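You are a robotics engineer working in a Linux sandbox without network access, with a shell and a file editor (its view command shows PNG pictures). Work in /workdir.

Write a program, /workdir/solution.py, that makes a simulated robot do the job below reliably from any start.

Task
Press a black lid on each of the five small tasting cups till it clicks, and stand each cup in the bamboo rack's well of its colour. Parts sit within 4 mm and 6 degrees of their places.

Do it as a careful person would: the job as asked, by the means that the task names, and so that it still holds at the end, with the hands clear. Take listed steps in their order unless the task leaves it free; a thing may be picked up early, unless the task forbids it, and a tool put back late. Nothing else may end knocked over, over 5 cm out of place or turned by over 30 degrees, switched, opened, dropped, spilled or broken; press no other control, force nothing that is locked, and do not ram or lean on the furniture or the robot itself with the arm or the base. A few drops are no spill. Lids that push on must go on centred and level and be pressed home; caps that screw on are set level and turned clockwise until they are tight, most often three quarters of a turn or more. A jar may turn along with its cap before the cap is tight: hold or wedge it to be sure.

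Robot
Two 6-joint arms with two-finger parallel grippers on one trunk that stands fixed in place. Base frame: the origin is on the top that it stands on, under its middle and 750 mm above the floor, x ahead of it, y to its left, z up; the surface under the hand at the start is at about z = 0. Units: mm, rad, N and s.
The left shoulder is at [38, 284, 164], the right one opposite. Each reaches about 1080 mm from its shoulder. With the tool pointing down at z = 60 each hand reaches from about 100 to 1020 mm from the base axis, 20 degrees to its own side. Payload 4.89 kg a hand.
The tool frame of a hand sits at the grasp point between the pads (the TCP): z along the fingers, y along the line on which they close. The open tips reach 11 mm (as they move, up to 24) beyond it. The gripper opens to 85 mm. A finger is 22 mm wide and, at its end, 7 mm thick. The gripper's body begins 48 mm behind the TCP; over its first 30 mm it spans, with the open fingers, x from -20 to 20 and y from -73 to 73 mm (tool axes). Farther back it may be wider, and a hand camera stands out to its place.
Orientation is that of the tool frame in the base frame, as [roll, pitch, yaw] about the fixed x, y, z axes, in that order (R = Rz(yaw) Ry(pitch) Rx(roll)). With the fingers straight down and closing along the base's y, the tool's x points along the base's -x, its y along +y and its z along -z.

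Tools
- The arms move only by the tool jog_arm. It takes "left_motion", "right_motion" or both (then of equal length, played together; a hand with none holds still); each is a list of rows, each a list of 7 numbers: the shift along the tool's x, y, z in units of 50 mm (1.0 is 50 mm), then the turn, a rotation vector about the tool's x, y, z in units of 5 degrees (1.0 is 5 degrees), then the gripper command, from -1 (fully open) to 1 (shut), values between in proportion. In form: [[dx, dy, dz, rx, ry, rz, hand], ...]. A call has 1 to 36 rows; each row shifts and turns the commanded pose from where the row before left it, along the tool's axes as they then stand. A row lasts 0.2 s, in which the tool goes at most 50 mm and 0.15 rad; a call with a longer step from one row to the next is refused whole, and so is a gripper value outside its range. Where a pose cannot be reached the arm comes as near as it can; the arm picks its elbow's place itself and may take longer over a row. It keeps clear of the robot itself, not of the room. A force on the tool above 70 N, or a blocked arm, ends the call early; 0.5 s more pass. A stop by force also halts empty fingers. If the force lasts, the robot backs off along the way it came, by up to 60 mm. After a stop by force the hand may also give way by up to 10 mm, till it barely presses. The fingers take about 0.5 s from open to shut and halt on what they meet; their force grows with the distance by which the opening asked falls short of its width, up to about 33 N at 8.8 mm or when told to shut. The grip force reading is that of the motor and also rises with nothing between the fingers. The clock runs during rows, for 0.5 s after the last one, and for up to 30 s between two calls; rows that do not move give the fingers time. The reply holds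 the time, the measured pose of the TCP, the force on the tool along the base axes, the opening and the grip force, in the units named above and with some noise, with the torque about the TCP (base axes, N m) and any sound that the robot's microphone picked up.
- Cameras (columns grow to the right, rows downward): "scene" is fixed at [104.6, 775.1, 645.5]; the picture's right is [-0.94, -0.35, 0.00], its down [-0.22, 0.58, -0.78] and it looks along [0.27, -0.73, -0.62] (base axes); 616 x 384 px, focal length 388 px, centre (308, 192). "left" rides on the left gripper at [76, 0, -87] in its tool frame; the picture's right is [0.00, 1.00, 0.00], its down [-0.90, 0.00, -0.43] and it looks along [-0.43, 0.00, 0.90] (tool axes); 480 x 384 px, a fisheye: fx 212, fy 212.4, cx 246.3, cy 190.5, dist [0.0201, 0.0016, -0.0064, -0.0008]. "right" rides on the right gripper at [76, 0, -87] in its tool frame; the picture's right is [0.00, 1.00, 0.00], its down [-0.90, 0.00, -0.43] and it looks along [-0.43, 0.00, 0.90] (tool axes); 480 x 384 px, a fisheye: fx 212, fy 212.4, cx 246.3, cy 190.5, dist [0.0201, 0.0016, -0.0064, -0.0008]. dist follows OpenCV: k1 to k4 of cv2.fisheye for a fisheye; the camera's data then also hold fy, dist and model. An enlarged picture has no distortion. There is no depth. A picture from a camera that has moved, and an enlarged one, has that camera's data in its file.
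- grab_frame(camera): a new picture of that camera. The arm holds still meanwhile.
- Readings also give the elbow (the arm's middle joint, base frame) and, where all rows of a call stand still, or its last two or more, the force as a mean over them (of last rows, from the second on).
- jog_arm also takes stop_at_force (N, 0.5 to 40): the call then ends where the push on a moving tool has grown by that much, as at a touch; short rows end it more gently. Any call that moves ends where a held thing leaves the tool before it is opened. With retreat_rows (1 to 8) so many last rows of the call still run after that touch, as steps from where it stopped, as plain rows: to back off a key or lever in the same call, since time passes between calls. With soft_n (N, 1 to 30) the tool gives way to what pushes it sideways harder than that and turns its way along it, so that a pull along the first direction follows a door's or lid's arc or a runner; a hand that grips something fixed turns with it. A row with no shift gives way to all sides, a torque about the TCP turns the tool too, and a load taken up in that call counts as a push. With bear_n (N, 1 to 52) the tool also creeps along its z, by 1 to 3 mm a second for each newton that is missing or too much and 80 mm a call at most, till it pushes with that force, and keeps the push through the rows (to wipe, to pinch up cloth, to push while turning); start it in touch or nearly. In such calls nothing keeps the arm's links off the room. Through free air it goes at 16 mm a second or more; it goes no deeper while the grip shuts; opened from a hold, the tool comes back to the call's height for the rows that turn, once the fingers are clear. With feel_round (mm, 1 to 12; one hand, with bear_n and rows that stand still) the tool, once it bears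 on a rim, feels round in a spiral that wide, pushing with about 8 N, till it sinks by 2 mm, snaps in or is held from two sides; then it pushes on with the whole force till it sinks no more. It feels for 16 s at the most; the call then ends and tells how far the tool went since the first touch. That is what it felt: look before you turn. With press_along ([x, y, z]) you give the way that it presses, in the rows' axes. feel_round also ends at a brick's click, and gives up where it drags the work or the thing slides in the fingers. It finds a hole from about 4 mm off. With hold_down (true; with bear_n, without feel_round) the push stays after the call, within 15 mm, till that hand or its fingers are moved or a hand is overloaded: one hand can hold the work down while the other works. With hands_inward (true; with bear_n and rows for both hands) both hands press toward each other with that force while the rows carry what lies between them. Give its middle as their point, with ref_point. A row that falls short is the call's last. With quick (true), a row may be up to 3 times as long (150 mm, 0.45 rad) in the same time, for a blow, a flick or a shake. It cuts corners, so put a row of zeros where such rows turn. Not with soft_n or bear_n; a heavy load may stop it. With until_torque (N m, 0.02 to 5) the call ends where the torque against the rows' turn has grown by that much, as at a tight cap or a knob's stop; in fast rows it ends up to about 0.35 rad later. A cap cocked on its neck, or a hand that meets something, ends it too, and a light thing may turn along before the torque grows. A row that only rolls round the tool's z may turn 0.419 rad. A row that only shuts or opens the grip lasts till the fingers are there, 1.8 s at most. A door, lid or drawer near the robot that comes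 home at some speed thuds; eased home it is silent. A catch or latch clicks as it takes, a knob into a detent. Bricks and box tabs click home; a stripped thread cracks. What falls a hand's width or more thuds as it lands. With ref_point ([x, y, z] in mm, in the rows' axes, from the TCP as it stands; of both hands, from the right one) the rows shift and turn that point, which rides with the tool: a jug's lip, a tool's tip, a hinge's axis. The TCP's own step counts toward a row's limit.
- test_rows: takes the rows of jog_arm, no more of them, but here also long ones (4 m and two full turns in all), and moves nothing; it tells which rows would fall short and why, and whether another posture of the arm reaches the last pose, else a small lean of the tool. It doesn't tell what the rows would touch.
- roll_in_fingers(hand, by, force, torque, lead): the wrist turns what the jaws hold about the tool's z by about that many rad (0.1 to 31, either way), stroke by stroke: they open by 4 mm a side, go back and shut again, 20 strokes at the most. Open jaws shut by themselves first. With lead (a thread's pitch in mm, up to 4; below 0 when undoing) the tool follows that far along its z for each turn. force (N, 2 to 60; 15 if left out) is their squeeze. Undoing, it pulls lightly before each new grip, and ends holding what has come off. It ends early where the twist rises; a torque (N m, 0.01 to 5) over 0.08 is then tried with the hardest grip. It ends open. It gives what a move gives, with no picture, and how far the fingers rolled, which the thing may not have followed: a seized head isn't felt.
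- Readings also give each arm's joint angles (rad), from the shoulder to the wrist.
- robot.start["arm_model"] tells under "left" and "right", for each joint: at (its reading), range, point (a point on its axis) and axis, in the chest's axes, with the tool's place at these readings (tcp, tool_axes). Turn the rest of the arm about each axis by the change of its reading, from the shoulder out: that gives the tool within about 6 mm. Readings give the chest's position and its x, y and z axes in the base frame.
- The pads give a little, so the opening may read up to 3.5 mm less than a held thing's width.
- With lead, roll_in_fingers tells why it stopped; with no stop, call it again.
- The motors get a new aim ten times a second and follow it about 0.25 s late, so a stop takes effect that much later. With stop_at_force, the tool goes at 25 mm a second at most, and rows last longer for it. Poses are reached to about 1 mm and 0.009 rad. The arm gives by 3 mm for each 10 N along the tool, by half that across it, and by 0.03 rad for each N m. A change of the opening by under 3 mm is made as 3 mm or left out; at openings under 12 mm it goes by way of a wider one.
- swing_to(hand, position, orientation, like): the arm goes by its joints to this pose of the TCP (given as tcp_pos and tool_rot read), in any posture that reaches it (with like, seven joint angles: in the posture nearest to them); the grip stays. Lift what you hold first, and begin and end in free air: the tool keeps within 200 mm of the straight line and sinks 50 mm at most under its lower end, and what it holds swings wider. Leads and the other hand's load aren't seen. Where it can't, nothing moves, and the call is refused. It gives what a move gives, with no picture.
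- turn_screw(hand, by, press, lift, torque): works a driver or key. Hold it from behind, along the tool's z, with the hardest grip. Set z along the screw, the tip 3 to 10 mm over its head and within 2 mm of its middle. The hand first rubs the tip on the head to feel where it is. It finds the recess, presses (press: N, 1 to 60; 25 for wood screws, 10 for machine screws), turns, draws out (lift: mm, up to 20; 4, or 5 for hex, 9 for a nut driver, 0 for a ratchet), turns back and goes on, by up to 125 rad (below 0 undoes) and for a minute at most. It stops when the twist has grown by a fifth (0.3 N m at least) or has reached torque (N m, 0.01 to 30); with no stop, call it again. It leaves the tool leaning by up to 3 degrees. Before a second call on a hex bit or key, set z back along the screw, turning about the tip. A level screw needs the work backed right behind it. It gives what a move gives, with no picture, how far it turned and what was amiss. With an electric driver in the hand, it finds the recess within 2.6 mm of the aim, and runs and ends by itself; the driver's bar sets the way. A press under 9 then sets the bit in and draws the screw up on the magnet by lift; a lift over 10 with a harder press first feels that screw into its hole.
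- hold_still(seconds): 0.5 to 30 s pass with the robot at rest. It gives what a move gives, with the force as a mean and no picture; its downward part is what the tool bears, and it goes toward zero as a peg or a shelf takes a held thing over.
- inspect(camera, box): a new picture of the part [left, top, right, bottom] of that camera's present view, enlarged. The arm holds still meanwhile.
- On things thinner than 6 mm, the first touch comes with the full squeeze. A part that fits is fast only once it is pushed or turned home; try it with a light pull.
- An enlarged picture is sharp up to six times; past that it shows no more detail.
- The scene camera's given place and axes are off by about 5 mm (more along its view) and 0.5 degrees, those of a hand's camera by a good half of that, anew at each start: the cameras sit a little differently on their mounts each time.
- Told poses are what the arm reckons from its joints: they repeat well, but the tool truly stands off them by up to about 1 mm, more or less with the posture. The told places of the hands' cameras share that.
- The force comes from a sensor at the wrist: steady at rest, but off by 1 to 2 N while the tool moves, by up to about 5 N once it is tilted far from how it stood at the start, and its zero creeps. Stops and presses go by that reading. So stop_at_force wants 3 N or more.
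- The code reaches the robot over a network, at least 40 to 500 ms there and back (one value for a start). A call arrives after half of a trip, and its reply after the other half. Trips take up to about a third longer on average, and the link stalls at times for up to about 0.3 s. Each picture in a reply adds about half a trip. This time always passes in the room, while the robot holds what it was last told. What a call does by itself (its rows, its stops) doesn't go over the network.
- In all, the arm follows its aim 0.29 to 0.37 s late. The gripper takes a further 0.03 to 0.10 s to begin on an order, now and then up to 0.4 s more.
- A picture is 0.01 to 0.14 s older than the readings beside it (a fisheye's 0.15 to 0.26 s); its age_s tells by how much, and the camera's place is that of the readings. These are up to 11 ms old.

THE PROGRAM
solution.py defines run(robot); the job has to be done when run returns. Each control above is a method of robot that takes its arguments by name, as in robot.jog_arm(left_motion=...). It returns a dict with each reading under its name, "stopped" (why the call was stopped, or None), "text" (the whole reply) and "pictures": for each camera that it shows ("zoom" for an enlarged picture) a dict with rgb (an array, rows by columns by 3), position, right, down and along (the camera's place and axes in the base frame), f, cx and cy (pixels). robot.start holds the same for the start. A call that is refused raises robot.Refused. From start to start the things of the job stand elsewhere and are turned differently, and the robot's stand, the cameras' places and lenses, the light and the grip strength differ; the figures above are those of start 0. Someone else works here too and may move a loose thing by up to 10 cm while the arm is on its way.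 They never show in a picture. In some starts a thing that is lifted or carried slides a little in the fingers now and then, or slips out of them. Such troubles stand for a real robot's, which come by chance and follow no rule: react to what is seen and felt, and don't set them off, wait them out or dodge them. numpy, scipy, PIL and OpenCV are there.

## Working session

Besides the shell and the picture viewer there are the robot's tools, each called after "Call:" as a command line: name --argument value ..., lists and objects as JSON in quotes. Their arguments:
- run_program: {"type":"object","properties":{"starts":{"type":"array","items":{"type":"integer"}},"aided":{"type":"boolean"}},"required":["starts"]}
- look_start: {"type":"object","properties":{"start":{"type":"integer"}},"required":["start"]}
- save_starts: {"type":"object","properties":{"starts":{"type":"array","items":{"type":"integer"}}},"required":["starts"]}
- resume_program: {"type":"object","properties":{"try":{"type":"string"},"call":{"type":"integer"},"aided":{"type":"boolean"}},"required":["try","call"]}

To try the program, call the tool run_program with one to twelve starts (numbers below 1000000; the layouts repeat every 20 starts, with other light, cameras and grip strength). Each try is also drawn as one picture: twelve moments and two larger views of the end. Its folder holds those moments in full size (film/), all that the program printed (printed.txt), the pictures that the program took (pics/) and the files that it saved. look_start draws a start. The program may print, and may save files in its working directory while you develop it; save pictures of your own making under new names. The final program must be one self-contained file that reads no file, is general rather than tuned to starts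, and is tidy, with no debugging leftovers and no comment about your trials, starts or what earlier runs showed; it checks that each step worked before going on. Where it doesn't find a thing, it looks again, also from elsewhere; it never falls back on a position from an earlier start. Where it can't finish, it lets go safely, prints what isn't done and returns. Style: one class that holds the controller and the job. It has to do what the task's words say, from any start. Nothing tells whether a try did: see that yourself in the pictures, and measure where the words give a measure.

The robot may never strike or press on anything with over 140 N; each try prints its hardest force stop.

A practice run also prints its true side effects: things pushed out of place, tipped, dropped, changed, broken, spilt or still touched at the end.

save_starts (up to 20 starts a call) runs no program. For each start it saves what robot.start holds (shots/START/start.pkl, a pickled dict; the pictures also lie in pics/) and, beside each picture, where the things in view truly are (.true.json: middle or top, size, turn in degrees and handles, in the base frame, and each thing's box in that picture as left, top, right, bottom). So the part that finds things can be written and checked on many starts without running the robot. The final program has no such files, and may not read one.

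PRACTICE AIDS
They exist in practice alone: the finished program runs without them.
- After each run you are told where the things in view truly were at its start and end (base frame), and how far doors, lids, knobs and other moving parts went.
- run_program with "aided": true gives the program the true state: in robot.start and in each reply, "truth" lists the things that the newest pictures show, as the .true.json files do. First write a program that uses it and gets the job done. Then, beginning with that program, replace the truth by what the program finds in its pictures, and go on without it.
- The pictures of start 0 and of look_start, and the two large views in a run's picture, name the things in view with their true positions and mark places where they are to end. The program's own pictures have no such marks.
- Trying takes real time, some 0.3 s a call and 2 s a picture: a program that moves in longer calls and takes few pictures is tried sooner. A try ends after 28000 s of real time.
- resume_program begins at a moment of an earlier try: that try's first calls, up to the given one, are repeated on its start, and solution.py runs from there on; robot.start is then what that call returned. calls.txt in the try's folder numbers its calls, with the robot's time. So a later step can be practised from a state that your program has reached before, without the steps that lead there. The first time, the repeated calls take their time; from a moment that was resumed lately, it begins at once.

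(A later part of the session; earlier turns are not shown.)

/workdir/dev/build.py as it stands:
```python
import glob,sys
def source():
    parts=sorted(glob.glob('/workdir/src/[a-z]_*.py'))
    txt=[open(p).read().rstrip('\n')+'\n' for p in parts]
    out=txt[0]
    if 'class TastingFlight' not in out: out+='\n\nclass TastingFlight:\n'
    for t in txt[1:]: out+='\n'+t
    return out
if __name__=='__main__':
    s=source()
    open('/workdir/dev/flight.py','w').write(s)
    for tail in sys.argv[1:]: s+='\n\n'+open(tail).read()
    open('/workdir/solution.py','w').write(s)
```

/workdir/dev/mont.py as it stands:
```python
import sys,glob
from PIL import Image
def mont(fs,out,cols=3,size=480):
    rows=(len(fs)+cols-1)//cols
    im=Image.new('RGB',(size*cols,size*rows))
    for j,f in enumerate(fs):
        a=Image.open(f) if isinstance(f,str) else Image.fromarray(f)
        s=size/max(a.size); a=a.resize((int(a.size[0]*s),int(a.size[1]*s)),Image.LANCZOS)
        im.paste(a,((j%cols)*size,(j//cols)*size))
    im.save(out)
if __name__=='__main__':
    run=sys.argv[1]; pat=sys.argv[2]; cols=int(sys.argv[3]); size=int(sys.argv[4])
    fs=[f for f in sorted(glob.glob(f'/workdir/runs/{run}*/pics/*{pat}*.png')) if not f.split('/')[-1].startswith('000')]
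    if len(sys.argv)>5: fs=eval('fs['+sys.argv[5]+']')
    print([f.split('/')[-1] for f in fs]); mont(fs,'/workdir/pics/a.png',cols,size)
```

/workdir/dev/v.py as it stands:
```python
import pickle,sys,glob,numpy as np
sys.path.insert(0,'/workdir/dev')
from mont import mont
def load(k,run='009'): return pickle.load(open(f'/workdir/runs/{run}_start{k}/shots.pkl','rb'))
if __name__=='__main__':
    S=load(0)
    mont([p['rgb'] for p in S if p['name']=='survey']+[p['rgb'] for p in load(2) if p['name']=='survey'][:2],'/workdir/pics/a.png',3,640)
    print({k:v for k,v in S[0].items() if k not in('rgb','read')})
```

Call:
run_program --starts '[100,101,102,103,104,105,106,107,108,109]'

```text
start 100: the program ran to its end; ended at 723 s after 510 calls; force stops 0; side effects: none; picture: runs/028_start100/film.png
truly, at the start (base frame, mm): green tasting cup middle [235.0, -179.0, 44.0], turned 112.0 degrees; yellow tasting cup middle [523.0, -240.0, 32.0], turned 89.0 degrees; red tasting cup middle [272.0, 266.0, 44.0], turned -172.0 degrees; blue tasting cup middle [180.0, 217.0, 44.0], turned -84.0 degrees; purple tasting cup middle [289.0, 31.0, 44.0], turned -109.0 degrees; small sip lid middle [358.0, 294.0, 20.0], turned -90.0 degrees; small sip lid middle [426.0, 329.0, 20.0], turned -145.0 degrees; small sip lid middle [248.0, -290.0, 20.0], turned 178.0 degrees; small sip lid middle [361.0, -318.0, 20.0], turned 133.0 degrees; small sip lid middle [206.0, 379.0, 20.0], turned -121.0 degrees; tasting flight leaflet middle [622.0, 32.0, 133.0], turned -92.0 degrees; cup lid middle [746.0, -264.0, 153.0], turned 31.0 degrees; sip flap middle [760.0, -288.0, 162.0], turned to 0.0 degrees (shut 0.0, open 184.0); cup lid middle [799.0, -82.0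, 153.0], turned 7.0 degrees; bamboo tasting rack middle [408.0, 24.0, 25.0], turned -90.0 degrees; cup lid middle [763.0, 394.0, 153.0], turned 15.0 degrees
truly, at the end (base frame, mm): green tasting cup middle [417.0, 176.0, 50.0], turned 128.0 degrees; yellow tasting cup middle [417.0, 101.0, 50.0], turned 60.0 degrees; red tasting cup middle [418.0, 24.0, 50.0], turned -156.0 degrees; blue tasting cup middle [417.0, -53.0, 50.0], turned 37.0 degrees; purple tasting cup middle [418.0, -128.0, 50.0], turned -154.0 degrees; small sip lid middle [417.0, -53.0, 84.0], turned -16.0 degrees; small sip lid middle [418.0, -128.0, 84.0], turned 155.0 degrees; small sip lid middle [417.0, 176.0, 84.0], turned -167.0 degrees; small sip lid middle [417.0, 101.0, 84.0], turned 88.0 degrees; small sip lid middle [418.0, 24.0, 84.0], turned -109.0 degrees; cup lid middle [763.0, 394.0, 153.0], turned 15.0 degrees; sip flap middle [760.0, -288.0, 162.0], turned to 0.0 degrees (shut 0.0, open 184.0); cup lid middle [746.0, -264.0, 153.0], turned 31.0 degrees; water jug middle [515.0, -610.0, 95.0], turned -90.0 degrees; paper cup middle [763.0, 394.0, 75.0], turned 15.0 degrees; paper cup middle [746.0, -264.0, 75.0], turned 31.0 degrees
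truly, parts that move: sip flap turns from 0 (shut) to 184 (open) degrees: 0 at the start, 0 to 0 on the way, 0 at the end; sip flap turns from 0 (shut) to 184 (open) degrees: 0 at the start, 0 to 0 on the way, 0 at the end; sip flap turns from 0 (shut) to 184 (open) degrees: 0 at the start, 0 to 0 on the way, 0 at the end
All five cups are lidded and in their wells.

start 101: the program ran to its end; ended at 728 s after 525 calls; force stops 0; side effects: none; picture: runs/028_start101/film.png
truly, at the start (base frame, mm): green tasting cup middle [337.0, -60.0, 44.0], turned 131.0 degrees; yellow tasting cup middle [272.0, -148.0, 44.0], turned 27.0 degrees; red tasting cup middle [231.0, 103.0, 44.0], turned 30.0 degrees; blue tasting cup middle [226.0, -65.0, 44.0], turned 121.0 degrees; purple tasting cup middle [298.0, 144.0, 44.0], turned 162.0 degrees; small sip lid middle [408.0, 244.0, 20.0], turned -90.0 degrees; small sip lid middle [508.0, 314.0, 20.0], turned -65.0 degrees; small sip lid middle [321.0, -323.0, 20.0], turned -123.0 degrees; small sip lid middle [439.0, -287.0, 20.0], turned 124.0 degrees; small sip lid middle [309.0, 300.0, 20.0], turned -21.0 degrees; cup lid middle [844.0, -263.0, 153.0], turned -1.0 degrees; sip flap middle [848.0, -173.0, 162.0], turned to 0.0 degrees (shut 0.0, open 184.0); cup lid middle [846.0, -145.0, 153.0], turned 4.0 degrees; tasting flight leaflet middle [671.0, -85.0, 133.0], turned -87.0 degrees; cup lid middle [789.0, 215.0, 153.0], turned 4.0 degrees; sip flap middle [791.0, 188.0, 162.0], turned to 0.0 degrees (shut 0.0, open 184.0)
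truly, at the end (base frame, mm): green tasting cup middle [467.0, 125.0, 50.0], turned 125.0 degrees; yellow tasting cup middle [467.0, 50.0, 50.0], turned 72.0 degrees; red tasting cup middle [468.0, -26.0, 50.0], turned 107.0 degrees; blue tasting cup middle [468.0, -103.0, 50.0], turned 159.0 degrees; purple tasting cup middle [467.0, -178.0, 50.0], turned 169.0 degrees; small sip lid middle [467.0, -178.0, 84.0], turned -97.0 degrees; small sip lid middle [467.0, 125.0, 84.0], turned -71.0 degrees; small sip lid middle [468.0, -103.0, 84.0], turned -99.0 degrees; small sip lid middle [467.0, 50.0, 84.0], turned 168.0 degrees; small sip lid middle [468.0, -26.0, 84.0], turned 56.0 degrees; cup lid middle [794.0, 345.0, 153.0], turned 7.0 degrees; sip flap middle [798.0, 318.0, 162.0], turned to 0.0 degrees (shut 0.0, open 184.0); water jug middle [565.0, -660.0, 95.0], turned -90.0 degrees; cup lid middle [789.0, 215.0, 153.0], turned 4.0 degrees; sip flap middle [843.0, -291.0, 162.0], turned to 0.0 degrees (shut 0.0, open 184.0); sip flap middle [791.0, 188.0, 162.0], turned to 0.0 degrees (shut 0.0, open 184.0)
truly, parts that move: sip flap turns from 0 (shut) to 184 (open) degrees: 0 at the start, 0 to 0 on the way, 0 at the end; sip flap turns from 0 (shut) to 184 (open) degrees: 0 at the start, 0 to 0 on the way, 0 at the end; sip flap turns from 0 (shut) to 184 (open) degrees: 0 at the start, 0 to 0 on the way, 0 at the end; sip flap turns from 0 (shut) to 184 (open) degrees: 0 at the start, 0 to 0 on the way, 0 at the end; sip flap turns from 0 (shut) to 184 (open) degrees: 0 at the start, 0 to 0 on the way, 0 at the end; sip flap turns from 0 (shut) to 184 (open) degrees: 0 at the start, 0 to 0 on the way, 0 at the end; sip flap turns from 0 (shut) to 184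 (open) degrees: 0 at the start, 0 to 0 on the way, 0 at the end
All five cups are lidded and in their wells.

start 102: the program ran to its end; ended at 1056 s after 643 calls; force stops 0; side effects: none; picture: runs/028_start102/film.png
truly, at the start (base frame, mm): green tasting cup middle [324.0, 12.0, 44.0], turned -138.0 degrees; yellow tasting cup middle [244.0, 189.0, 44.0], turned -41.0 degrees; red tasting cup middle [244.0, 270.0, 44.0], turned 82.0 degrees; blue tasting cup middle [178.0, 3.0, 22.0], turned 118.0 degrees; purple tasting cup middle [229.0, 87.0, 44.0], turned 14.0 degrees; small sip lid middle [408.0, 294.0, 20.0], turned -90.0 degrees; small sip lid middle [529.0, 340.0, 20.0], turned -95.0 degrees; small sip lid middle [376.0, -324.0, 20.0], turned -121.0 degrees; small sip lid middle [499.0, -278.0, 20.0], turned -46.0 degrees; small sip lid middle [256.0, 364.0, 20.0], turned -16.0 degrees; tasting flight leaflet middle [664.0, 4.0, 133.0], turned -89.0 degrees; bamboo tasting rack middle [458.0, 24.0, 25.0], turned -90.0 degrees; cup lid middle [849.0, -76.0, 153.0], turned -5.0 degrees; cup lid middle [828.0, 57.0, 153.0], turned -1.0 degrees; cream work board middle [388.0, 24.0, 6.0], turned -90.0 degrees; cup lid middle [806.0, -291.0, 153.0], turned -12.0 degrees
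truly, at the end (base frame, mm): green tasting cup middle [467.0, 177.0, 50.0], turned -153.0 degrees; yellow tasting cup middle [468.0, 101.0, 50.0], turned -130.0 degrees; red tasting cup middle [467.0, 24.0, 50.0], turned -180.0 degrees; blue tasting cup middle [467.0, -52.0, 50.0], turned 150.0 degrees; purple tasting cup middle [466.0, -129.0, 50.0], turned 21.0 degrees; small sip lid middle [467.0, 24.0, 84.0], turned 15.0 degrees; small sip lid middle [467.0, 177.0, 84.0], turned -110.0 degrees; small sip lid middle [467.0, -52.0, 84.0], turned -77.0 degrees; small sip lid middle [466.0, -129.0, 84.0], turned -36.0 degrees; small sip lid middle [468.0, 101.0, 84.0], turned -105.0 degrees; water jug middle [565.0, -610.0, 95.0], turned -90.0 degrees; sip flap middle [801.0, -318.0, 162.0], turned to 0.0 degrees (shut 0.0, open 184.0); cup lid middle [805.0, 298.0, 153.0], turned -12.0 degrees; sip flap middle [799.0, 270.0, 162.0], turned to 0.0 degrees (shut 0.0, open 184.0); cup lid middle [806.0, -291.0, 153.0], turned -12.0 degrees; cup lid middle [842.0, 435.0, 153.0], turned 9.0 degrees
truly, parts that move: sip flap turns from 0 (shut) to 184 (open) degrees: 0 at the start, 0 to 0 on the way, 0 at the end; sip flap turns from 0 (shut) to 184 (open) degrees: 0 at the start, 0 to 0 on the way, 0 at the end; sip flap turns from 0 (shut) to 184 (open) degrees: 0 at the start, 0 to 0 on the way, 0 at the end; sip flap turns from 0 (shut) to 184 (open) degrees: 0 at the start, 0 to 0 on the way, 0 at the end; sip flap turns from 0 (shut) to 184 (open) degrees: 0 at the start, 0 to 0 on the way, 0 at the end; sip flap turns from 0 (shut) to 184 (open) degrees: 0 at the start, 0 to 0 on the way, 0 at the end
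Looking again: the arm was stopped on its way
Looking again: a thing is not where it was
All five cups are lidded and in their wells.

start 103: the program ran to its end; ended at 682 s after 406 calls; force stops 0; side effects: none; picture: runs/028_start103/film.png
truly, at the start (base frame, mm): green tasting cup middle [346.0, 44.0, 44.0], turned 46.0 degrees; yellow tasting cup middle [246.0, 121.0, 44.0], turned -24.0 degrees; red tasting cup middle [333.0, 204.0, 44.0], turned 0.0 degrees; blue tasting cup middle [353.0, -98.0, 44.0], turned -4.0 degrees; purple tasting cup middle [242.0, 221.0, 44.0], turned -165.0 degrees; small sip lid middle [408.0, 294.0, 20.0], turned -90.0 degrees; small sip lid middle [525.0, 299.0, 20.0], turned 108.0 degrees; small sip lid middle [234.0, -75.0, 20.0], turned 86.0 degrees; small sip lid middle [531.0, -298.0, 20.0], turned -151.0 degrees; small sip lid middle [268.0, 317.0, 20.0], turned 85.0 degrees; tasting flight leaflet middle [670.0, -14.0, 133.0], turned -92.0 degrees; bamboo tasting rack middle [458.0, 24.0, 25.0], turned -90.0 degrees; sip flap middle [783.0, 407.0, 162.0], turned to 0.0 degrees (shut 0.0, open 184.0); cup lid middle [797.0, 431.0, 153.0], turned -30.0 degrees; cream work board middle [388.0, 24.0, 6.0], turned -90.0 degrees; cup lid middle [818.0, -303.0, 153.0], turned 13.0 degrees
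truly, at the end (base frame, mm): green tasting cup middle [468.0, 176.0, 50.0], turned 91.0 degrees; yellow tasting cup middle [466.0, 101.0, 50.0], turned 22.0 degrees; red tasting cup middle [468.0, 24.0, 50.0], turned 30.0 degrees; blue tasting cup middle [467.0, -52.0, 50.0], turned -49.0 degrees; purple tasting cup middle [467.0, -127.0, 50.0], turned 150.0 degrees; small sip lid middle [468.0, 24.0, 84.0], turned -30.0 degrees; small sip lid middle [468.0, 176.0, 84.0], turned 138.0 degrees; small sip lid middle [467.0, -52.0, 84.0], turned 25.0 degrees; small sip lid middle [466.0, 101.0, 84.0], turned -99.0 degrees; small sip lid middle [467.0, -127.0, 84.0], turned 36.0 degrees; sip flap middle [783.0, 407.0, 162.0], turned to 0.0 degrees (shut 0.0, open 184.0); cup lid middle [797.0, 431.0, 153.0], turned -30.0 degrees; water jug middle [565.0, -610.0, 95.0], turned -90.0 degrees; sip flap middle [824.0, -330.0, 162.0], turned to 0.0 degrees (shut 0.0, open 184.0); cup lid middle [818.0, -303.0, 153.0], turned 13.0 degrees; paper cup middle [290.0, -520.0, 75.0], turned -105.0 degrees
truly, parts that move: sip flap turns from 0 (shut) to 184 (open) degrees: 0 at the start, 0 to 0 on the way, 0 at the end; sip flap turns from 0 (shut) to 184 (open) degrees: 0 at the start, 0 to 0 on the way, 0 at the end; sip flap turns from 0 (shut) to 184 (open) degrees: 0 at the start, 0 to 0 on the way, 0 at the end; sip flap turns from 0 (shut) to 184 (open) degrees: 0 at the start, 0 to 0 on the way, 0 at the end; sip flap turns from 0 (shut) to 184 (open) degrees: 0 at the start, 0 to 0 on the way, 0 at the end
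All five cups are lidded and in their wells.

start 104: the program ran to its end; ended at 891 s after 541 calls; force stops 0; side effects: none; picture: runs/028_start104/film.png
truly, at the start (base frame, mm): green tasting cup middle [239.0, -156.0, 44.0], turned -155.0 degrees; yellow tasting cup middle [284.0, -316.0, 44.0], turned 140.0 degrees; red tasting cup middle [243.0, 255.0, 44.0], turned 36.0 degrees; blue tasting cup middle [302.0, -59.0, 44.0], turned -69.0 degrees; purple tasting cup middle [199.0, 156.0, 44.0], turned -164.0 degrees; small sip lid middle [358.0, 294.0, 20.0], turned -90.0 degrees; small sip lid middle [482.0, 310.0, 20.0], turned -82.0 degrees; small sip lid middle [199.0, -59.0, 20.0], turned 21.0 degrees; small sip lid middle [417.0, -319.0, 20.0], turned -95.0 degrees; small sip lid middle [189.0, 361.0, 20.0], turned -125.0 degrees; cup lid middle [780.0, 273.0, 153.0], turned 4.0 degrees; sip flap middle [794.0, 381.0, 162.0], turned to 0.0 degrees (shut 0.0, open 184.0); cup lid middle [788.0, 408.0, 153.0], turned 13.0 degrees; sip flap middle [782.0, 246.0, 162.0], turned to 0.0 degrees (shut 0.0, open 184.0); tasting flight leaflet middle [620.0, -11.0, 133.0], turned -88.0 degrees; paper cup middle [780.0, 273.0, 75.0], turned 4.0 degrees
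truly, at the end (base frame, mm): green tasting cup middle [417.0, 176.0, 50.0], turned -139.0 degrees; yellow tasting cup middle [417.0, 101.0, 50.0], turned -118.0 degrees; red tasting cup middle [418.0, 24.0, 50.0], turned 67.0 degrees; blue tasting cup middle [417.0, -52.0, 50.0], turned -69.0 degrees; purple tasting cup middle [417.0, -128.0, 50.0], turned -118.0 degrees; small sip lid middle [418.0, 24.0, 84.0], turned 165.0 degrees; small sip lid middle [417.0, 176.0, 84.0], turned -66.0 degrees; small sip lid middle [417.0, -52.0, 84.0], turned 50.0 degrees; small sip lid middle [417.0, 101.0, 84.0], turned -5.0 degrees; small sip lid middle [417.0, -128.0, 84.0], turned -64.0 degrees; cup lid middle [788.0, 408.0, 153.0], turned 13.0 degrees; sip flap middle [794.0, 381.0, 162.0], turned to 0.0 degrees (shut 0.0, open 184.0); sip flap middle [798.0, -330.0, 162.0], turned to 0.0 degrees (shut 0.0, open 184.0); water jug middle [515.0, -610.0, 95.0], turned -90.0 degrees; cup lid middle [793.0, -303.0, 153.0], turned 10.0 degrees; cup lid middle [780.0, 273.0, 153.0], turned 4.0 degrees
truly, parts that move: sip flap turns from 0 (shut) to 184 (open) degrees: 0 at the start, 0 to 0 on the way, 0 at the end; sip flap turns from 0 (shut) to 184 (open) degrees: 0 at the start, 0 to 0 on the way, 0 at the end; sip flap turns from 0 (shut) to 184 (open) degrees: 0 at the start, 0 to 0 on the way, 0 at the end; sip flap turns from 0 (shut) to 184 (open) degrees: 0 at the start, 0 to 0 on the way, 0 at the end; sip flap turns from 0 (shut) to 184 (open) degrees: 0 at the start, 0 to 0 on the way, 0 at the end; sip flap turns from 0 (shut) to 184 (open) degrees: 0 at the start, 0 to 0 on the way, 0 at the end; sip flap turns from 0 (shut) to 184 (open) degrees: 0 at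 the start, 0 to 0 on the way, 0 at the end
Looking again: a thing is not where it was
All five cups are lidded and in their wells.

start 105: the program ran to its end; ended at 710 s after 485 calls; force stops 0; side effects: none; picture: runs/028_start105/film.png
truly, at the start (base frame, mm): green tasting cup middle [252.0, -105.0, 44.0], turned -20.0 degrees; yellow tasting cup middle [342.0, -147.0, 44.0], turned -87.0 degrees; red tasting cup middle [233.0, 142.0, 44.0], turned 114.0 degrees; blue tasting cup middle [228.0, 3.0, 44.0], turned -121.0 degrees; purple tasting cup middle [236.0, 230.0, 44.0], turned 45.0 degrees; small sip lid middle [408.0, 244.0, 20.0], turned -90.0 degrees; small sip lid middle [514.0, 267.0, 20.0], turned 16.0 degrees; small sip lid middle [231.0, -223.0, 20.0], turned 1.0 degrees; small sip lid middle [504.0, -336.0, 20.0], turned -18.0 degrees; small sip lid middle [324.0, 98.0, 20.0], turned 138.0 degrees; sip flap middle [811.0, -294.0, 162.0], turned to 0.0 degrees (shut 0.0, open 184.0); cup lid middle [817.0, -267.0, 153.0], turned -12.0 degrees; tasting flight leaflet middle [674.0, 17.0, 133.0], turned -90.0 degrees; sip flap middle [849.0, -135.0, 162.0], turned to 0.0 degrees (shut 0.0, open 184.0); bamboo tasting rack middle [458.0, -26.0, 25.0], turned -90.0 degrees; cup lid middle [844.0, -107.0, 153.0], turned 9.0 degrees
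truly, at the end (base frame, mm): green tasting cup middle [466.0, 126.0, 50.0], turned -48.0 degrees; yellow tasting cup middle [467.0, 50.0, 50.0], turned -146.0 degrees; red tasting cup middle [467.0, -26.0, 50.0], turned 173.0 degrees; blue tasting cup middle [467.0, -102.0, 50.0], turned -158.0 degrees; purple tasting cup middle [467.0, -179.0, 50.0], turned 60.0 degrees; small sip lid middle [467.0, -26.0, 84.0], turned -30.0 degrees; small sip lid middle [466.0, 126.0, 84.0], turned -19.0 degrees; small sip lid middle [467.0, -102.0, 84.0], turned -36.0 degrees; small sip lid middle [467.0, 50.0, 84.0], turned -78.0 degrees; small sip lid middle [467.0, -179.0, 84.0], turned -156.0 degrees; sip flap middle [790.0, 379.0, 162.0], turned to 0.0 degrees (shut 0.0, open 184.0); cup lid middle [801.0, 404.0, 153.0], turned -25.0 degrees; sip flap middle [811.0, -294.0, 162.0], turned to 0.0 degrees (shut 0.0, open 184.0); water jug middle [565.0, -660.0, 95.0], turned -90.0 degrees; cup lid middle [817.0, -267.0, 153.0], turned -12.0 degrees; paper cup middle [801.0, 404.0, 75.0], turned -25.0 degrees
truly, parts that move: sip flap turns from 0 (shut) to 184 (open) degrees: 0 at the start, 0 to 0 on the way, 0 at the end; sip flap turns from 0 (shut) to 184 (open) degrees: 0 at the start, 0 to 0 on the way, 0 at the end; sip flap turns from 0 (shut) to 184 (open) degrees: 0 at the start, 0 to 0 on the way, 0 at the end; sip flap turns from 0 (shut) to 184 (open) degrees: 0 at the start, 0 to 0 on the way, 0 at the end; sip flap turns from 0 (shut) to 184 (open) degrees: 0 at the start, 0 to 0 on the way, 0 at the end
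All five cups are lidded and in their wells.

start 106: the program ran to its end; ended at 748 s after 494 calls; force stops 0; side effects: none; picture: runs/028_start106/film.png
truly, at the start (base frame, mm): green tasting cup middle [227.0, -179.0, 44.0], turned -105.0 degrees; yellow tasting cup middle [233.0, 40.0, 44.0], turned -177.0 degrees; red tasting cup middle [280.0, 236.0, 44.0], turned -158.0 degrees; blue tasting cup middle [329.0, -140.0, 44.0], turned 88.0 degrees; purple tasting cup middle [230.0, -43.0, 44.0], turned -120.0 degrees; small sip lid middle [408.0, 244.0, 20.0], turned -90.0 degrees; small sip lid middle [492.0, 250.0, 20.0], turned 111.0 degrees; small sip lid middle [349.0, -273.0, 20.0], turned 46.0 degrees; small sip lid middle [502.0, -317.0, 20.0], turned -146.0 degrees; small sip lid middle [249.0, 121.0, 20.0], turned 177.0 degrees; sip flap middle [809.0, 309.0, 162.0], turned to 0.0 degrees (shut 0.0, open 184.0); sip flap middle [833.0, 175.0, 162.0], turned to 0.0 degrees (shut 0.0, open 184.0); cup lid middle [834.0, 203.0, 153.0], turned -3.0 degrees; cup lid middle [814.0, 337.0, 153.0], turned -10.0 degrees; cup lid middle [832.0, -346.0, 153.0], turned 24.0 degrees; sip flap middle [843.0, -371.0, 162.0], turned to 0.0 degrees (shut 0.0, open 184.0)
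truly, at the end (base frame, mm): green tasting cup middle [467.0, 126.0, 50.0], turned -149.0 degrees; yellow tasting cup middle [467.0, 50.0, 50.0], turned 122.0 degrees; red tasting cup middle [467.0, -26.0, 50.0], turned -158.0 degrees; blue tasting cup middle [468.0, -102.0, 50.0], turned 117.0 degrees; purple tasting cup middle [467.0, -178.0, 50.0], turned -22.0 degrees; small sip lid middle [467.0, -26.0, 84.0], turned -90.0 degrees; small sip lid middle [467.0, 126.0, 84.0], turned 81.0 degrees; small sip lid middle [467.0, 50.0, 84.0], turned 11.0 degrees; small sip lid middle [468.0, -102.0, 84.0], turned -116.0 degrees; small sip lid middle [467.0, -178.0, 84.0], turned -85.0 degrees; sip flap middle [809.0, 309.0, 162.0], turned to 0.0 degrees (shut 0.0, open 184.0); cup lid middle [814.0, 337.0, 153.0], turned -10.0 degrees; cup lid middle [832.0, -346.0, 153.0], turned 24.0 degrees; sip flap middle [843.0, -371.0, 162.0], turned to 0.0 degrees (shut 0.0, open 184.0); water jug middle [565.0, -660.0, 95.0], turned -90.0 degrees; paper cup middle [290.0, -570.0, 75.0], turned -105.0 degrees
truly, parts that move: sip flap turns from 0 (shut) to 184 (open) degrees: 0 at the start, 0 to 0 on the way, 0 at the end; sip flap turns from 0 (shut) to 184 (open) degrees: 0 at the start, 0 to 0 on the way, 0 at the end; sip flap turns from 0 (shut) to 184 (open) degrees: 0 at the start, 0 to 0 on the way, 0 at the end; sip flap turns from 0 (shut) to 184 (open) degrees: 0 at the start, 0 to 0 on the way, 0 at the end; sip flap turns from 0 (shut) to 184 (open) degrees: 0 at the start, 0 to 0 on the way, 0 at the end; sip flap turns from 0 (shut) to 184 (open) degrees: 0 at the start, 0 to 0 on the way, 0 at the end; sip flap turns from 0 (shut) to 184 (open) degrees: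 0 at the start, 0 to 0 on the way, 0 at the end; sip flap turns from 0 (shut) to 184 (open) degrees: 0 at the start, 0 to 0 on the way, 0 at the end
All five cups are lidded and in their wells.

start 107: the program ran to its end; ended at 632 s after 464 calls; force stops 0; side effects: none; picture: runs/028_start107/film.png
truly, at the start (base frame, mm): green tasting cup middle [354.0, -20.0, 44.0], turned -162.0 degrees; yellow tasting cup middle [326.0, -121.0, 44.0], turned 84.0 degrees; red tasting cup middle [309.0, 98.0, 44.0], turned -101.0 degrees; blue tasting cup middle [227.0, -183.0, 44.0], turned 77.0 degrees; purple tasting cup middle [234.0, -12.0, 44.0], turned -98.0 degrees; small sip lid middle [408.0, 244.0, 20.0], turned -90.0 degrees; small sip lid middle [506.0, 321.0, 20.0], turned -127.0 degrees; small sip lid middle [363.0, -358.0, 20.0], turned -134.0 degrees; small sip lid middle [479.0, -306.0, 20.0], turned 96.0 degrees; small sip lid middle [229.0, 212.0, 20.0], turned 26.0 degrees; sip flap middle [803.0, 312.0, 162.0], turned to 0.0 degrees (shut 0.0, open 184.0); tasting flight leaflet middle [670.0, -61.0, 133.0], turned -91.0 degrees; cup lid middle [803.0, 339.0, 153.0], turned -1.0 degrees; cup lid middle [842.0, 162.0, 153.0], turned 3.0 degrees; sip flap middle [844.0, 134.0, 162.0], turned to 0.0 degrees (shut 0.0, open 184.0); bamboo tasting rack middle [458.0, -26.0, 25.0], turned -90.0 degrees
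truly, at the end (base frame, mm): green tasting cup middle [467.0, 126.0, 50.0], turned -176.0 degrees; yellow tasting cup middle [466.0, 50.0, 50.0], turned 129.0 degrees; red tasting cup middle [466.0, -27.0, 50.0], turned -86.0 degrees; blue tasting cup middle [467.0, -102.0, 50.0], turned 122.0 degrees; purple tasting cup middle [467.0, -177.0, 50.0], turned -98.0 degrees; small sip lid middle [467.0, 126.0, 84.0], turned -105.0 degrees; small sip lid middle [467.0, -102.0, 84.0], turned -81.0 degrees; small sip lid middle [467.0, -177.0, 84.0], turned -149.0 degrees; small sip lid middle [466.0, 50.0, 84.0], turned 141.0 degrees; small sip lid middle [466.0, -27.0, 84.0], turned 26.0 degrees; sip flap middle [799.0, -385.0, 162.0], turned to 0.0 degrees (shut 0.0, open 184.0); cup lid middle [804.0, -358.0, 153.0], turned -11.0 degrees; cup lid middle [803.0, 339.0, 153.0], turned -1.0 degrees; sip flap middle [803.0, 312.0, 162.0], turned to 0.0 degrees (shut 0.0, open 184.0); water jug middle [565.0, -660.0, 95.0], turned -90.0 degrees; paper cup middle [290.0, -570.0, 75.0], turned -105.0 degrees
truly, parts that move: sip flap turns from 0 (shut) to 184 (open) degrees: 0 at the start, 0 to 0 on the way, 0 at the end; sip flap turns from 0 (shut) to 184 (open) degrees: 0 at the start, 0 to 0 on the way, 0 at the end; sip flap turns from 0 (shut) to 184 (open) degrees: 0 at the start, 0 to 0 on the way, 0 at the end; sip flap turns from 0 (shut) to 184 (open) degrees: 0 at the start, 0 to 0 on the way, 0 at the end; sip flap turns from 0 (shut) to 184 (open) degrees: 0 at the start, 0 to 0 on the way, 0 at the end; sip flap turns from 0 (shut) to 184 (open) degrees: 0 at the start, 0 to 0 on the way, 0 at the end
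All five cups are lidded and in their wells.

start 108: the program ran to its end; ended at 1039 s after 693 calls; force stops 0; side effects: none; picture: runs/028_start108/film.png
truly, at the start (base frame, mm): green tasting cup middle [227.0, -63.0, 44.0], turned 29.0 degrees; yellow tasting cup middle [365.0, -259.0, 44.0], turned -170.0 degrees; red tasting cup middle [228.0, 63.0, 44.0], turned 82.0 degrees; blue tasting cup middle [304.0, 171.0, 44.0], turned 156.0 degrees; purple tasting cup middle [340.0, 26.0, 44.0], turned 62.0 degrees; small sip lid middle [399.0, 268.0, 20.0], turned -176.0 degrees; small sip lid middle [533.0, 314.0, 20.0], turned -164.0 degrees; small sip lid middle [299.0, -72.0, 20.0], turned 86.0 degrees; small sip lid middle [514.0, -362.0, 20.0], turned -45.0 degrees; small sip lid middle [284.0, 321.0, 20.0], turned 74.0 degrees; tasting flight leaflet middle [670.0, -5.0, 133.0], turned -91.0 degrees; sip flap middle [839.0, -330.0, 162.0], turned to 0.0 degrees (shut 0.0, open 184.0); cup lid middle [840.0, -302.0, 153.0], turned -2.0 degrees; sip flap middle [835.0, -207.0, 162.0], turned to 0.0 degrees (shut 0.0, open 184.0); bamboo tasting rack middle [458.0, -26.0, 25.0], turned -90.0 degrees; sip flap middle [841.0, 231.0, 162.0], turned to 0.0 degrees (shut 0.0, open 184.0)
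truly, at the end (base frame, mm): green tasting cup middle [466.0, 125.0, 50.0], turned 59.0 degrees; yellow tasting cup middle [467.0, 50.0, 50.0], turned 43.0 degrees; red tasting cup middle [467.0, -26.0, 50.0], turned 8.0 degrees; blue tasting cup middle [467.0, -102.0, 50.0], turned 171.0 degrees; purple tasting cup middle [467.0, -177.0, 50.0], turned 17.0 degrees; small sip lid middle [467.0, -102.0, 84.0], turned -161.0 degrees; small sip lid middle [467.0, -177.0, 84.0], turned 135.0 degrees; small sip lid middle [467.0, 50.0, 84.0], turned -3.0 degrees; small sip lid middle [466.0, 125.0, 84.0], turned -15.0 degrees; small sip lid middle [467.0, -26.0, 84.0], turned 14.0 degrees; cup lid middle [802.0, 391.0, 153.0], turned -15.0 degrees; sip flap middle [839.0, -330.0, 162.0], turned to 0.0 degrees (shut 0.0, open 184.0); water jug middle [565.0, -660.0, 95.0], turned -90.0 degrees; cup lid middle [840.0, -302.0, 153.0], turned -2.0 degrees; cup lid middle [843.0, 258.0, 153.0], turned -6.0 degrees; paper cup middle [802.0, 391.0, 75.0], turned -15.0 degrees
truly, parts that move: sip flap turns from 0 (shut) to 184 (open) degrees: 0 at the start, 0 to 0 on the way, 0 at the end; sip flap turns from 0 (shut) to 184 (open) degrees: 0 at the start, 0 to 0 on the way, 0 at the end; sip flap turns from 0 (shut) to 184 (open) degrees: 0 at the start, 0 to 0 on the way, 0 at the end; sip flap turns from 0 (shut) to 184 (open) degrees: 0 at the start, 0 to 0 on the way, 0 at the end; sip flap turns from 0 (shut) to 184 (open) degrees: 0 at the start, 0 to 0 on the way, 0 at the end; sip flap turns from 0 (shut) to 184 (open) degrees: 0 at the start, 0 to 0 on the way, 0 at the end
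Looking again: a thing does not come to rest where it should
All five cups are lidded and in their wells.

start 109: the program ran to its end; ended at 652 s after 461 calls; force stops 0; side effects: none; picture: runs/028_start109/film.png
truly, at the start (base frame, mm): green tasting cup middle [283.0, -8.0, 44.0], turned 53.0 degrees; yellow tasting cup middle [268.0, -132.0, 44.0], turned -156.0 degrees; red tasting cup middle [226.0, 283.0, 44.0], turned -1.0 degrees; blue tasting cup middle [265.0, -287.0, 44.0], turned -9.0 degrees; purple tasting cup middle [275.0, 67.0, 44.0], turned -1.0 degrees; small sip lid middle [408.0, 244.0, 20.0], turned -90.0 degrees; small sip lid middle [478.0, 302.0, 20.0], turned 138.0 degrees; small sip lid middle [345.0, -278.0, 20.0], turned 22.0 degrees; small sip lid middle [413.0, -362.0, 20.0], turned -171.0 degrees; small sip lid middle [310.0, 351.0, 20.0], turned 111.0 degrees; sip flap middle [800.0, 359.0, 162.0], turned to 0.0 degrees (shut 0.0, open 184.0); cup lid middle [790.0, 385.0, 153.0], turned 21.0 degrees; paper cup middle [790.0, 385.0, 75.0], turned 21.0 degrees; cup lid middle [844.0, 227.0, 153.0], turned 4.0 degrees; paper cup middle [844.0, 227.0, 75.0], turned 4.0 degrees; cup lid middle [788.0, -339.0, 153.0], turned 16.0 degrees
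truly, at the end (base frame, mm): green tasting cup middle [466.0, 127.0, 50.0], turned 99.0 degrees; yellow tasting cup middle [467.0, 50.0, 50.0], turned 155.0 degrees; red tasting cup middle [467.0, -27.0, 50.0], turned 61.0 degrees; blue tasting cup middle [467.0, -103.0, 50.0], turned 35.0 degrees; purple tasting cup middle [467.0, -178.0, 50.0], turned 14.0 degrees; small sip lid middle [467.0, -27.0, 84.0], turned -73.0 degrees; small sip lid middle [466.0, 127.0, 84.0], turned 138.0 degrees; small sip lid middle [467.0, -103.0, 84.0], turned 97.0 degrees; small sip lid middle [467.0, 50.0, 84.0], turned 144.0 degrees; small sip lid middle [467.0, -178.0, 84.0], turned 81.0 degrees; cup lid middle [790.0, 385.0, 153.0], turned 21.0 degrees; sip flap middle [796.0, -366.0, 162.0], turned to 0.0 degrees (shut 0.0, open 184.0); cup lid middle [788.0, -339.0, 153.0], turned 16.0 degrees; sip flap middle [800.0, 359.0, 162.0], turned to 0.0 degrees (shut 0.0, open 184.0); water jug middle [565.0, -660.0, 95.0], turned -90.0 degrees; paper cup middle [790.0, 385.0, 75.0], turned 21.0 degrees
truly, parts that move: sip flap turns from 0 (shut) to 184 (open) degrees: 0 at the start, 0 to 0 on the way, 0 at the end; sip flap turns from 0 (shut) to 184 (open) degrees: 0 at the start, 0 to 0 on the way, 0 at the end; sip flap turns from 0 (shut) to 184 (open) degrees: 0 at the start, 0 to 0 on the way, 0 at the end; sip flap turns from 0 (shut) to 184 (open) degrees: 0 at the start, 0 to 0 on the way, 0 at the end; sip flap turns from 0 (shut) to 184 (open) degrees: 0 at the start, 0 to 0 on the way, 0 at the end
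All five cups are lidded and in their wells.
```

```bash
cd /workdir; cp solution.py dev/sol_v028.py; tail -3 solution.py; ls runs/028_start108 runs/028_start108/film; ls runs/028_start108/pics | wc -l; ls runs/028_start108/pics | head -4; cat runs/028_start108/printed.txt; grep -v "jog_arm$\|inspect$\|test_rows$" runs/028_start10[248]/calls.txt | head
```

```text
def run(robot):
    TastingFlight(robot).run()
runs/028_start108:
calls.txt
film
film.png
pics
printed.txt
solution.py

runs/028_start108/film:
00_0s.png
01_36s.png
02_81s.png
03_127s.png
04_181s.png
05_252s.png
06_347s.png
07_476s.png
08_654s.png
09_767s.png
10_897s.png
11_1039s.png
518
000_left.json
000_left.png
000_right.json
000_right.png
Looking again: a thing does not come to rest where it should
All five cups are lidded and in their wells.
```

View /workdir/runs/028_start108/film.png

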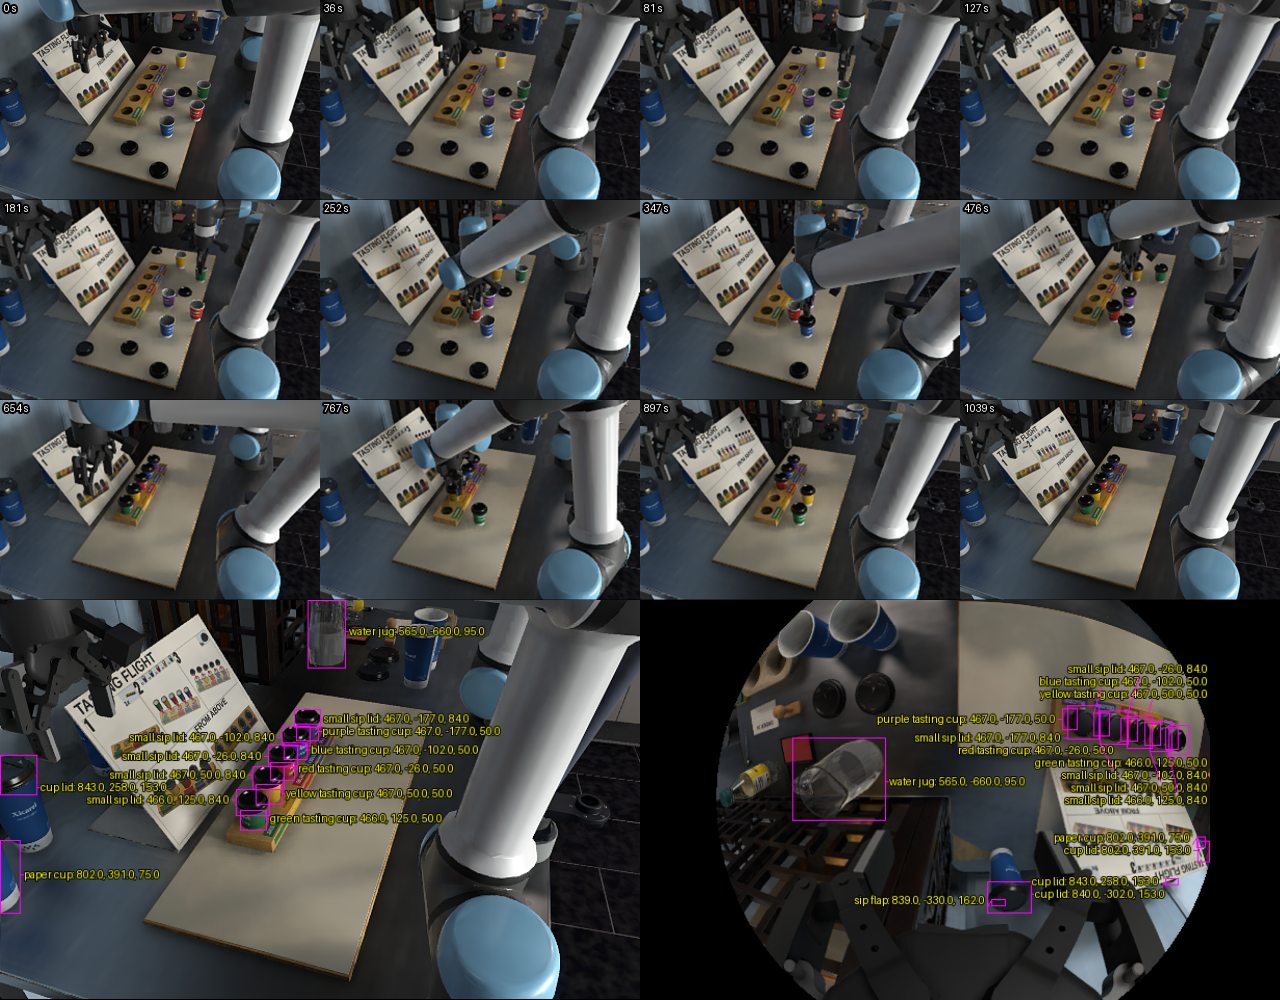

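```bash
cd /workdir; python3 dev/build.py dev/tail.py; tail -3 solution.py
```

```text
    return s
def run(robot):
    s = make(robot); s.run()
```

Call:
run_program --starts '[108,102]' --aided true

```text
start 108: the program ran to its end; ended at 718 s after 472 calls; force stops 0; side effects: none; picture: runs/029_start108/film.png
truly, at the start (base frame, mm): green tasting cup middle [227.0, -63.0, 44.0], turned 29.0 degrees; yellow tasting cup middle [365.0, -259.0, 44.0], turned -170.0 degrees; red tasting cup middle [228.0, 63.0, 44.0], turned 82.0 degrees; blue tasting cup middle [304.0, 171.0, 44.0], turned 156.0 degrees; purple tasting cup middle [340.0, 26.0, 44.0], turned 62.0 degrees; small sip lid middle [399.0, 268.0, 20.0], turned -176.0 degrees; small sip lid middle [533.0, 314.0, 20.0], turned -164.0 degrees; small sip lid middle [299.0, -72.0, 20.0], turned 86.0 degrees; small sip lid middle [514.0, -362.0, 20.0], turned -45.0 degrees; small sip lid middle [284.0, 321.0, 20.0], turned 74.0 degrees; tasting flight leaflet middle [670.0, -5.0, 133.0], turned -91.0 degrees; sip flap middle [839.0, -330.0, 162.0], turned to 0.0 degrees (shut 0.0, open 184.0); cup lid middle [840.0, -302.0, 153.0], turned -2.0 degrees; sip flap middle [835.0, -207.0, 162.0], turned to 0.0 degrees (shut 0.0, open 184.0); bamboo tasting rack middle [458.0, -26.0, 25.0], turned -90.0 degrees; sip flap middle [841.0, 231.0, 162.0], turned to 0.0 degrees (shut 0.0, open 184.0)
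truly, at the end (base frame, mm): green tasting cup middle [467.0, 125.0, 50.0], turned 13.0 degrees; yellow tasting cup middle [468.0, 50.0, 50.0], turned 133.0 degrees; red tasting cup middle [467.0, -27.0, 50.0], turned 9.0 degrees; blue tasting cup middle [467.0, -102.0, 50.0], turned 171.0 degrees; purple tasting cup middle [467.0, -179.0, 50.0], turned 18.0 degrees; small sip lid middle [467.0, -102.0, 84.0], turned -161.0 degrees; small sip lid middle [467.0, -179.0, 84.0], turned 136.0 degrees; small sip lid middle [468.0, 50.0, 84.0], turned 87.0 degrees; small sip lid middle [467.0, 125.0, 84.0], turned -61.0 degrees; small sip lid middle [467.0, -27.0, 84.0], turned 13.0 degrees; cup lid middle [802.0, 391.0, 153.0], turned -15.0 degrees; sip flap middle [839.0, -330.0, 162.0], turned to 0.0 degrees (shut 0.0, open 184.0); water jug middle [565.0, -660.0, 95.0], turned -90.0 degrees; cup lid middle [840.0, -302.0, 153.0], turned -2.0 degrees; cup lid middle [843.0, 258.0, 153.0], turned -6.0 degrees; paper cup middle [802.0, 391.0, 75.0], turned -15.0 degrees
truly, parts that move: sip flap turns from 0 (shut) to 184 (open) degrees: 0 at the start, 0 to 0 on the way, 0 at the end; sip flap turns from 0 (shut) to 184 (open) degrees: 0 at the start, 0 to 0 on the way, 0 at the end; sip flap turns from 0 (shut) to 184 (open) degrees: 0 at the start, 0 to 0 on the way, 0 at the end; sip flap turns from 0 (shut) to 184 (open) degrees: 0 at the start, 0 to 0 on the way, 0 at the end; sip flap turns from 0 (shut) to 184 (open) degrees: 0 at the start, 0 to 0 on the way, 0 at the end; sip flap turns from 0 (shut) to 184 (open) degrees: 0 at the start, 0 to 0 on the way, 0 at the end
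All five cups are lidded and in their wells.

start 102: the program ran to its end; ended at 778 s after 489 calls; force stops 0; side effects: none; picture: runs/029_start102/film.png
truly, at the start (base frame, mm): green tasting cup middle [324.0, 12.0, 44.0], turned -138.0 degrees; yellow tasting cup middle [244.0, 189.0, 44.0], turned -41.0 degrees; red tasting cup middle [244.0, 270.0, 44.0], turned 82.0 degrees; blue tasting cup middle [178.0, 3.0, 22.0], turned 118.0 degrees; purple tasting cup middle [229.0, 87.0, 44.0], turned 14.0 degrees; small sip lid middle [408.0, 294.0, 20.0], turned -90.0 degrees; small sip lid middle [529.0, 340.0, 20.0], turned -95.0 degrees; small sip lid middle [376.0, -324.0, 20.0], turned -121.0 degrees; small sip lid middle [499.0, -278.0, 20.0], turned -46.0 degrees; small sip lid middle [256.0, 364.0, 20.0], turned -16.0 degrees; tasting flight leaflet middle [664.0, 4.0, 133.0], turned -89.0 degrees; bamboo tasting rack middle [458.0, 24.0, 25.0], turned -90.0 degrees; cup lid middle [849.0, -76.0, 153.0], turned -5.0 degrees; cup lid middle [828.0, 57.0, 153.0], turned -1.0 degrees; cream work board middle [388.0, 24.0, 6.0], turned -90.0 degrees; cup lid middle [806.0, -291.0, 153.0], turned -12.0 degrees
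truly, at the end (base frame, mm): green tasting cup middle [467.0, 176.0, 50.0], turned -145.0 degrees; yellow tasting cup middle [467.0, 101.0, 50.0], turned -71.0 degrees; red tasting cup middle [467.0, 23.0, 50.0], turned -175.0 degrees; blue tasting cup middle [467.0, -51.0, 50.0], turned 135.0 degrees; purple tasting cup middle [467.0, -128.0, 50.0], turned 15.0 degrees; small sip lid middle [467.0, 23.0, 84.0], turned -16.0 degrees; small sip lid middle [467.0, 176.0, 84.0], turned -88.0 degrees; small sip lid middle [467.0, -51.0, 84.0], turned -155.0 degrees; small sip lid middle [467.0, -128.0, 84.0], turned -41.0 degrees; small sip lid middle [467.0, 101.0, 84.0], turned -61.0 degrees; water jug middle [565.0, -610.0, 95.0], turned -90.0 degrees; sip flap middle [801.0, -318.0, 162.0], turned to 0.0 degrees (shut 0.0, open 184.0); cup lid middle [806.0, -291.0, 153.0], turned -12.0 degrees; cup lid middle [805.0, 298.0, 153.0], turned -12.0 degrees; sip flap middle [799.0, 270.0, 162.0], turned to 0.0 degrees (shut 0.0, open 184.0); cup lid middle [842.0, 435.0, 153.0], turned 9.0 degrees
truly, parts that move: sip flap turns from 0 (shut) to 184 (open) degrees: 0 at the start, 0 to 0 on the way, 0 at the end; sip flap turns from 0 (shut) to 184 (open) degrees: 0 at the start, 0 to 0 on the way, 0 at the end; sip flap turns from 0 (shut) to 184 (open) degrees: 0 at the start, 0 to 0 on the way, 0 at the end; sip flap turns from 0 (shut) to 184 (open) degrees: 0 at the start, 0 to 0 on the way, 0 at the end; sip flap turns from 0 (shut) to 184 (open) degrees: 0 at the start, 0 to 0 on the way, 0 at the end; sip flap turns from 0 (shut) to 184 (open) degrees: 0 at the start, 0 to 0 on the way, 0 at the end
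All five cups are lidded and in their wells.
```

```bash
cd /workdir; python3 dev/sum.py 029 v; awk '/survey/{n++} n>=2' runs/029_start108/log.txt | cut -c1-200 | head -50
```

```text
029_start102 S@0 put_ put_ put_ put_ LR s15 LY s24 LB s9 LP s12 LG s20 WG WY WR WP WB S@706
029_start108 S@0 <169 grip left> put_ put_ put_ LY s20 LB s18 LR s16 LG s13 LP s12 WB WP WG WY WR S@648
 648.9 survey 
 682.1    examine p157 B+ [ 466.9 -103.    18. ] ax[0. 0.] q0.67 err[-0.1 -1.   0. ] t0 [43 46 42 49 66 67 65 68] 
 687.2    examine p159 P+ [ 467.1 -179.7   18. ] ax[0. 0.] q0.67 err[ 0.1 -0.7  0. ] t0 [45 48 47 50 67 67 72 62] 
 696.7    examine p161 G+ [467.4 125.2  18. ] ax[0. 0.] q0.66 err[0.4 0.2 0. ] t0 [52 67 72 62 66 66 66 67] 
 701.8    examine p163 Y+ [468.6  49.9  18. ] ax[0. 0.] q0.70 err[ 0.6 -0.1  0. ] t0 [42 47 46 47 66 70 70 69] 
 711.8    examine p165 R+ [467.2 -28.3  18. ] ax[0. 0.] q0.69 err[ 0.2 -1.3  0. ] t0 [44 47 49 45 67 69 70 67] 
```

```bash
cd /workdir/runs/028_start108; ls pics | grep png | sed -n '1,6p;150,156p'; cat pics/$(ls pics | grep json | sed -n 160p); echo; awk '$4=="inspect"{n++; if($2>560) printf "%d:%s ", n, $2}' calls.txt
```

```text
000_left.png
000_right.png
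000_scene.png
007_zoom.png
008_zoom.png
011_zoom.png
480_zoom.png
481_zoom.png
483_zoom.png
484_zoom.png
488_zoom.png
489_zoom.png
491_zoom.png
{"position": [375.9, -7.0, 286.7], "right": [0.003, 1.0, -0.0031], "down": [0.9043, -0.0014, 0.4268], "along": [0.4268, -0.0041, -0.9043], "f": 780.4, "cx": 562.1, "cy": 305.0, "age_s": 0.216}
126:569.9 127:570.2 128:572.6 129:581.1 130:585.0 131:588.5 132:590.5 133:602.6 134:602.9 135:605.2 136:610.8 137:614.4 138:624.3 139:626.3 140:636.9 141:637.2 142:639.6 143:643.8 144:647.6 145:654.1 146:654.4 147:657.1 148:657.5 149:660.2 150:660.6 151:667.9 152:668.2 153:671.0 154:671.3 155:674.1 156:674.4 157:678.4 158:681.2 159:683.6 160:686.4 161:693.3 162:696.0 163:698.4 164:701.1 165:708.0 166:710.7 167:719.3 168:721.3 169:728.4 170:732.8 171:738.0 172:743.4 173:749.3 174:752.2 175:756.3 176:758.3 177:769.6 178:774.8 179:780.0 180:785.5 181:791.8 182:794.5 183:798.3 184:800.3 185:813.8 186:814.1 187:816.5 188:823.0 189:826.4 190:828.5 191:832.0 192:834.0 193:835.8 194:839.0 195:844.2 196:846.8 197:853.0 198:855.8 199:862.2 200:862.6 201:865.4 202:865.7 203:868.5 204:868.7 205:876.0 206:876.3 207:879.1 208:879.4 209:882.1 210:882.4 211:886.7 212:889.5 213:891.9 214:894.6 215:897.0 216:899.8 217:909.4 218:912.1 219:914.9 220:917.7 221:921.4 222:923.3 223:935.1 224:935.4 225:937.8 226:943.4 227:947.3 228:951.3 229:953.5 230:965.3 231:965.6 232:968.0 233:972.2 234:976.0 235:982.5 236:982.8 237:985.5 238:985.9 239:988.6 240:989.0 241:996.2 242:996.5 243:999.3 244:999.6 245:1002.4 246:1002.7 247:1007.0 248:1009.8 249:1012.1 250:1014.9 251:1017.3 252:1020.0 253:1027.7 254:1030.4 255:1032.8 256:1035.6 
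```

```bash
cd /workdir/dev; cat > seq.py <<'EOF'
import sys,glob,cv2,numpy as np
from v import mont
run,ns,cols,size=sys.argv[1],eval(sys.argv[2]),int(sys.argv[3]),int(sys.argv[4])
fs=sorted(glob.glob(f'/workdir/runs/{run}/pics/*_zoom.png')); ims=[]
for n in ns:
    im=(255*(cv2.imread(fs[n-1])[...,::-1]/255.)**0.7).astype(np.uint8); cv2.putText(im,str(n),(5,60),0,2,(255,255,0),4); ims.append(im)
mont(ims,'/workdir/pics/a.png',cols,size)
EOF
mv seq.py sq.py; python3 sq.py 028_start108 "range(157,199)" 7 220
```

```text
(no output)
```

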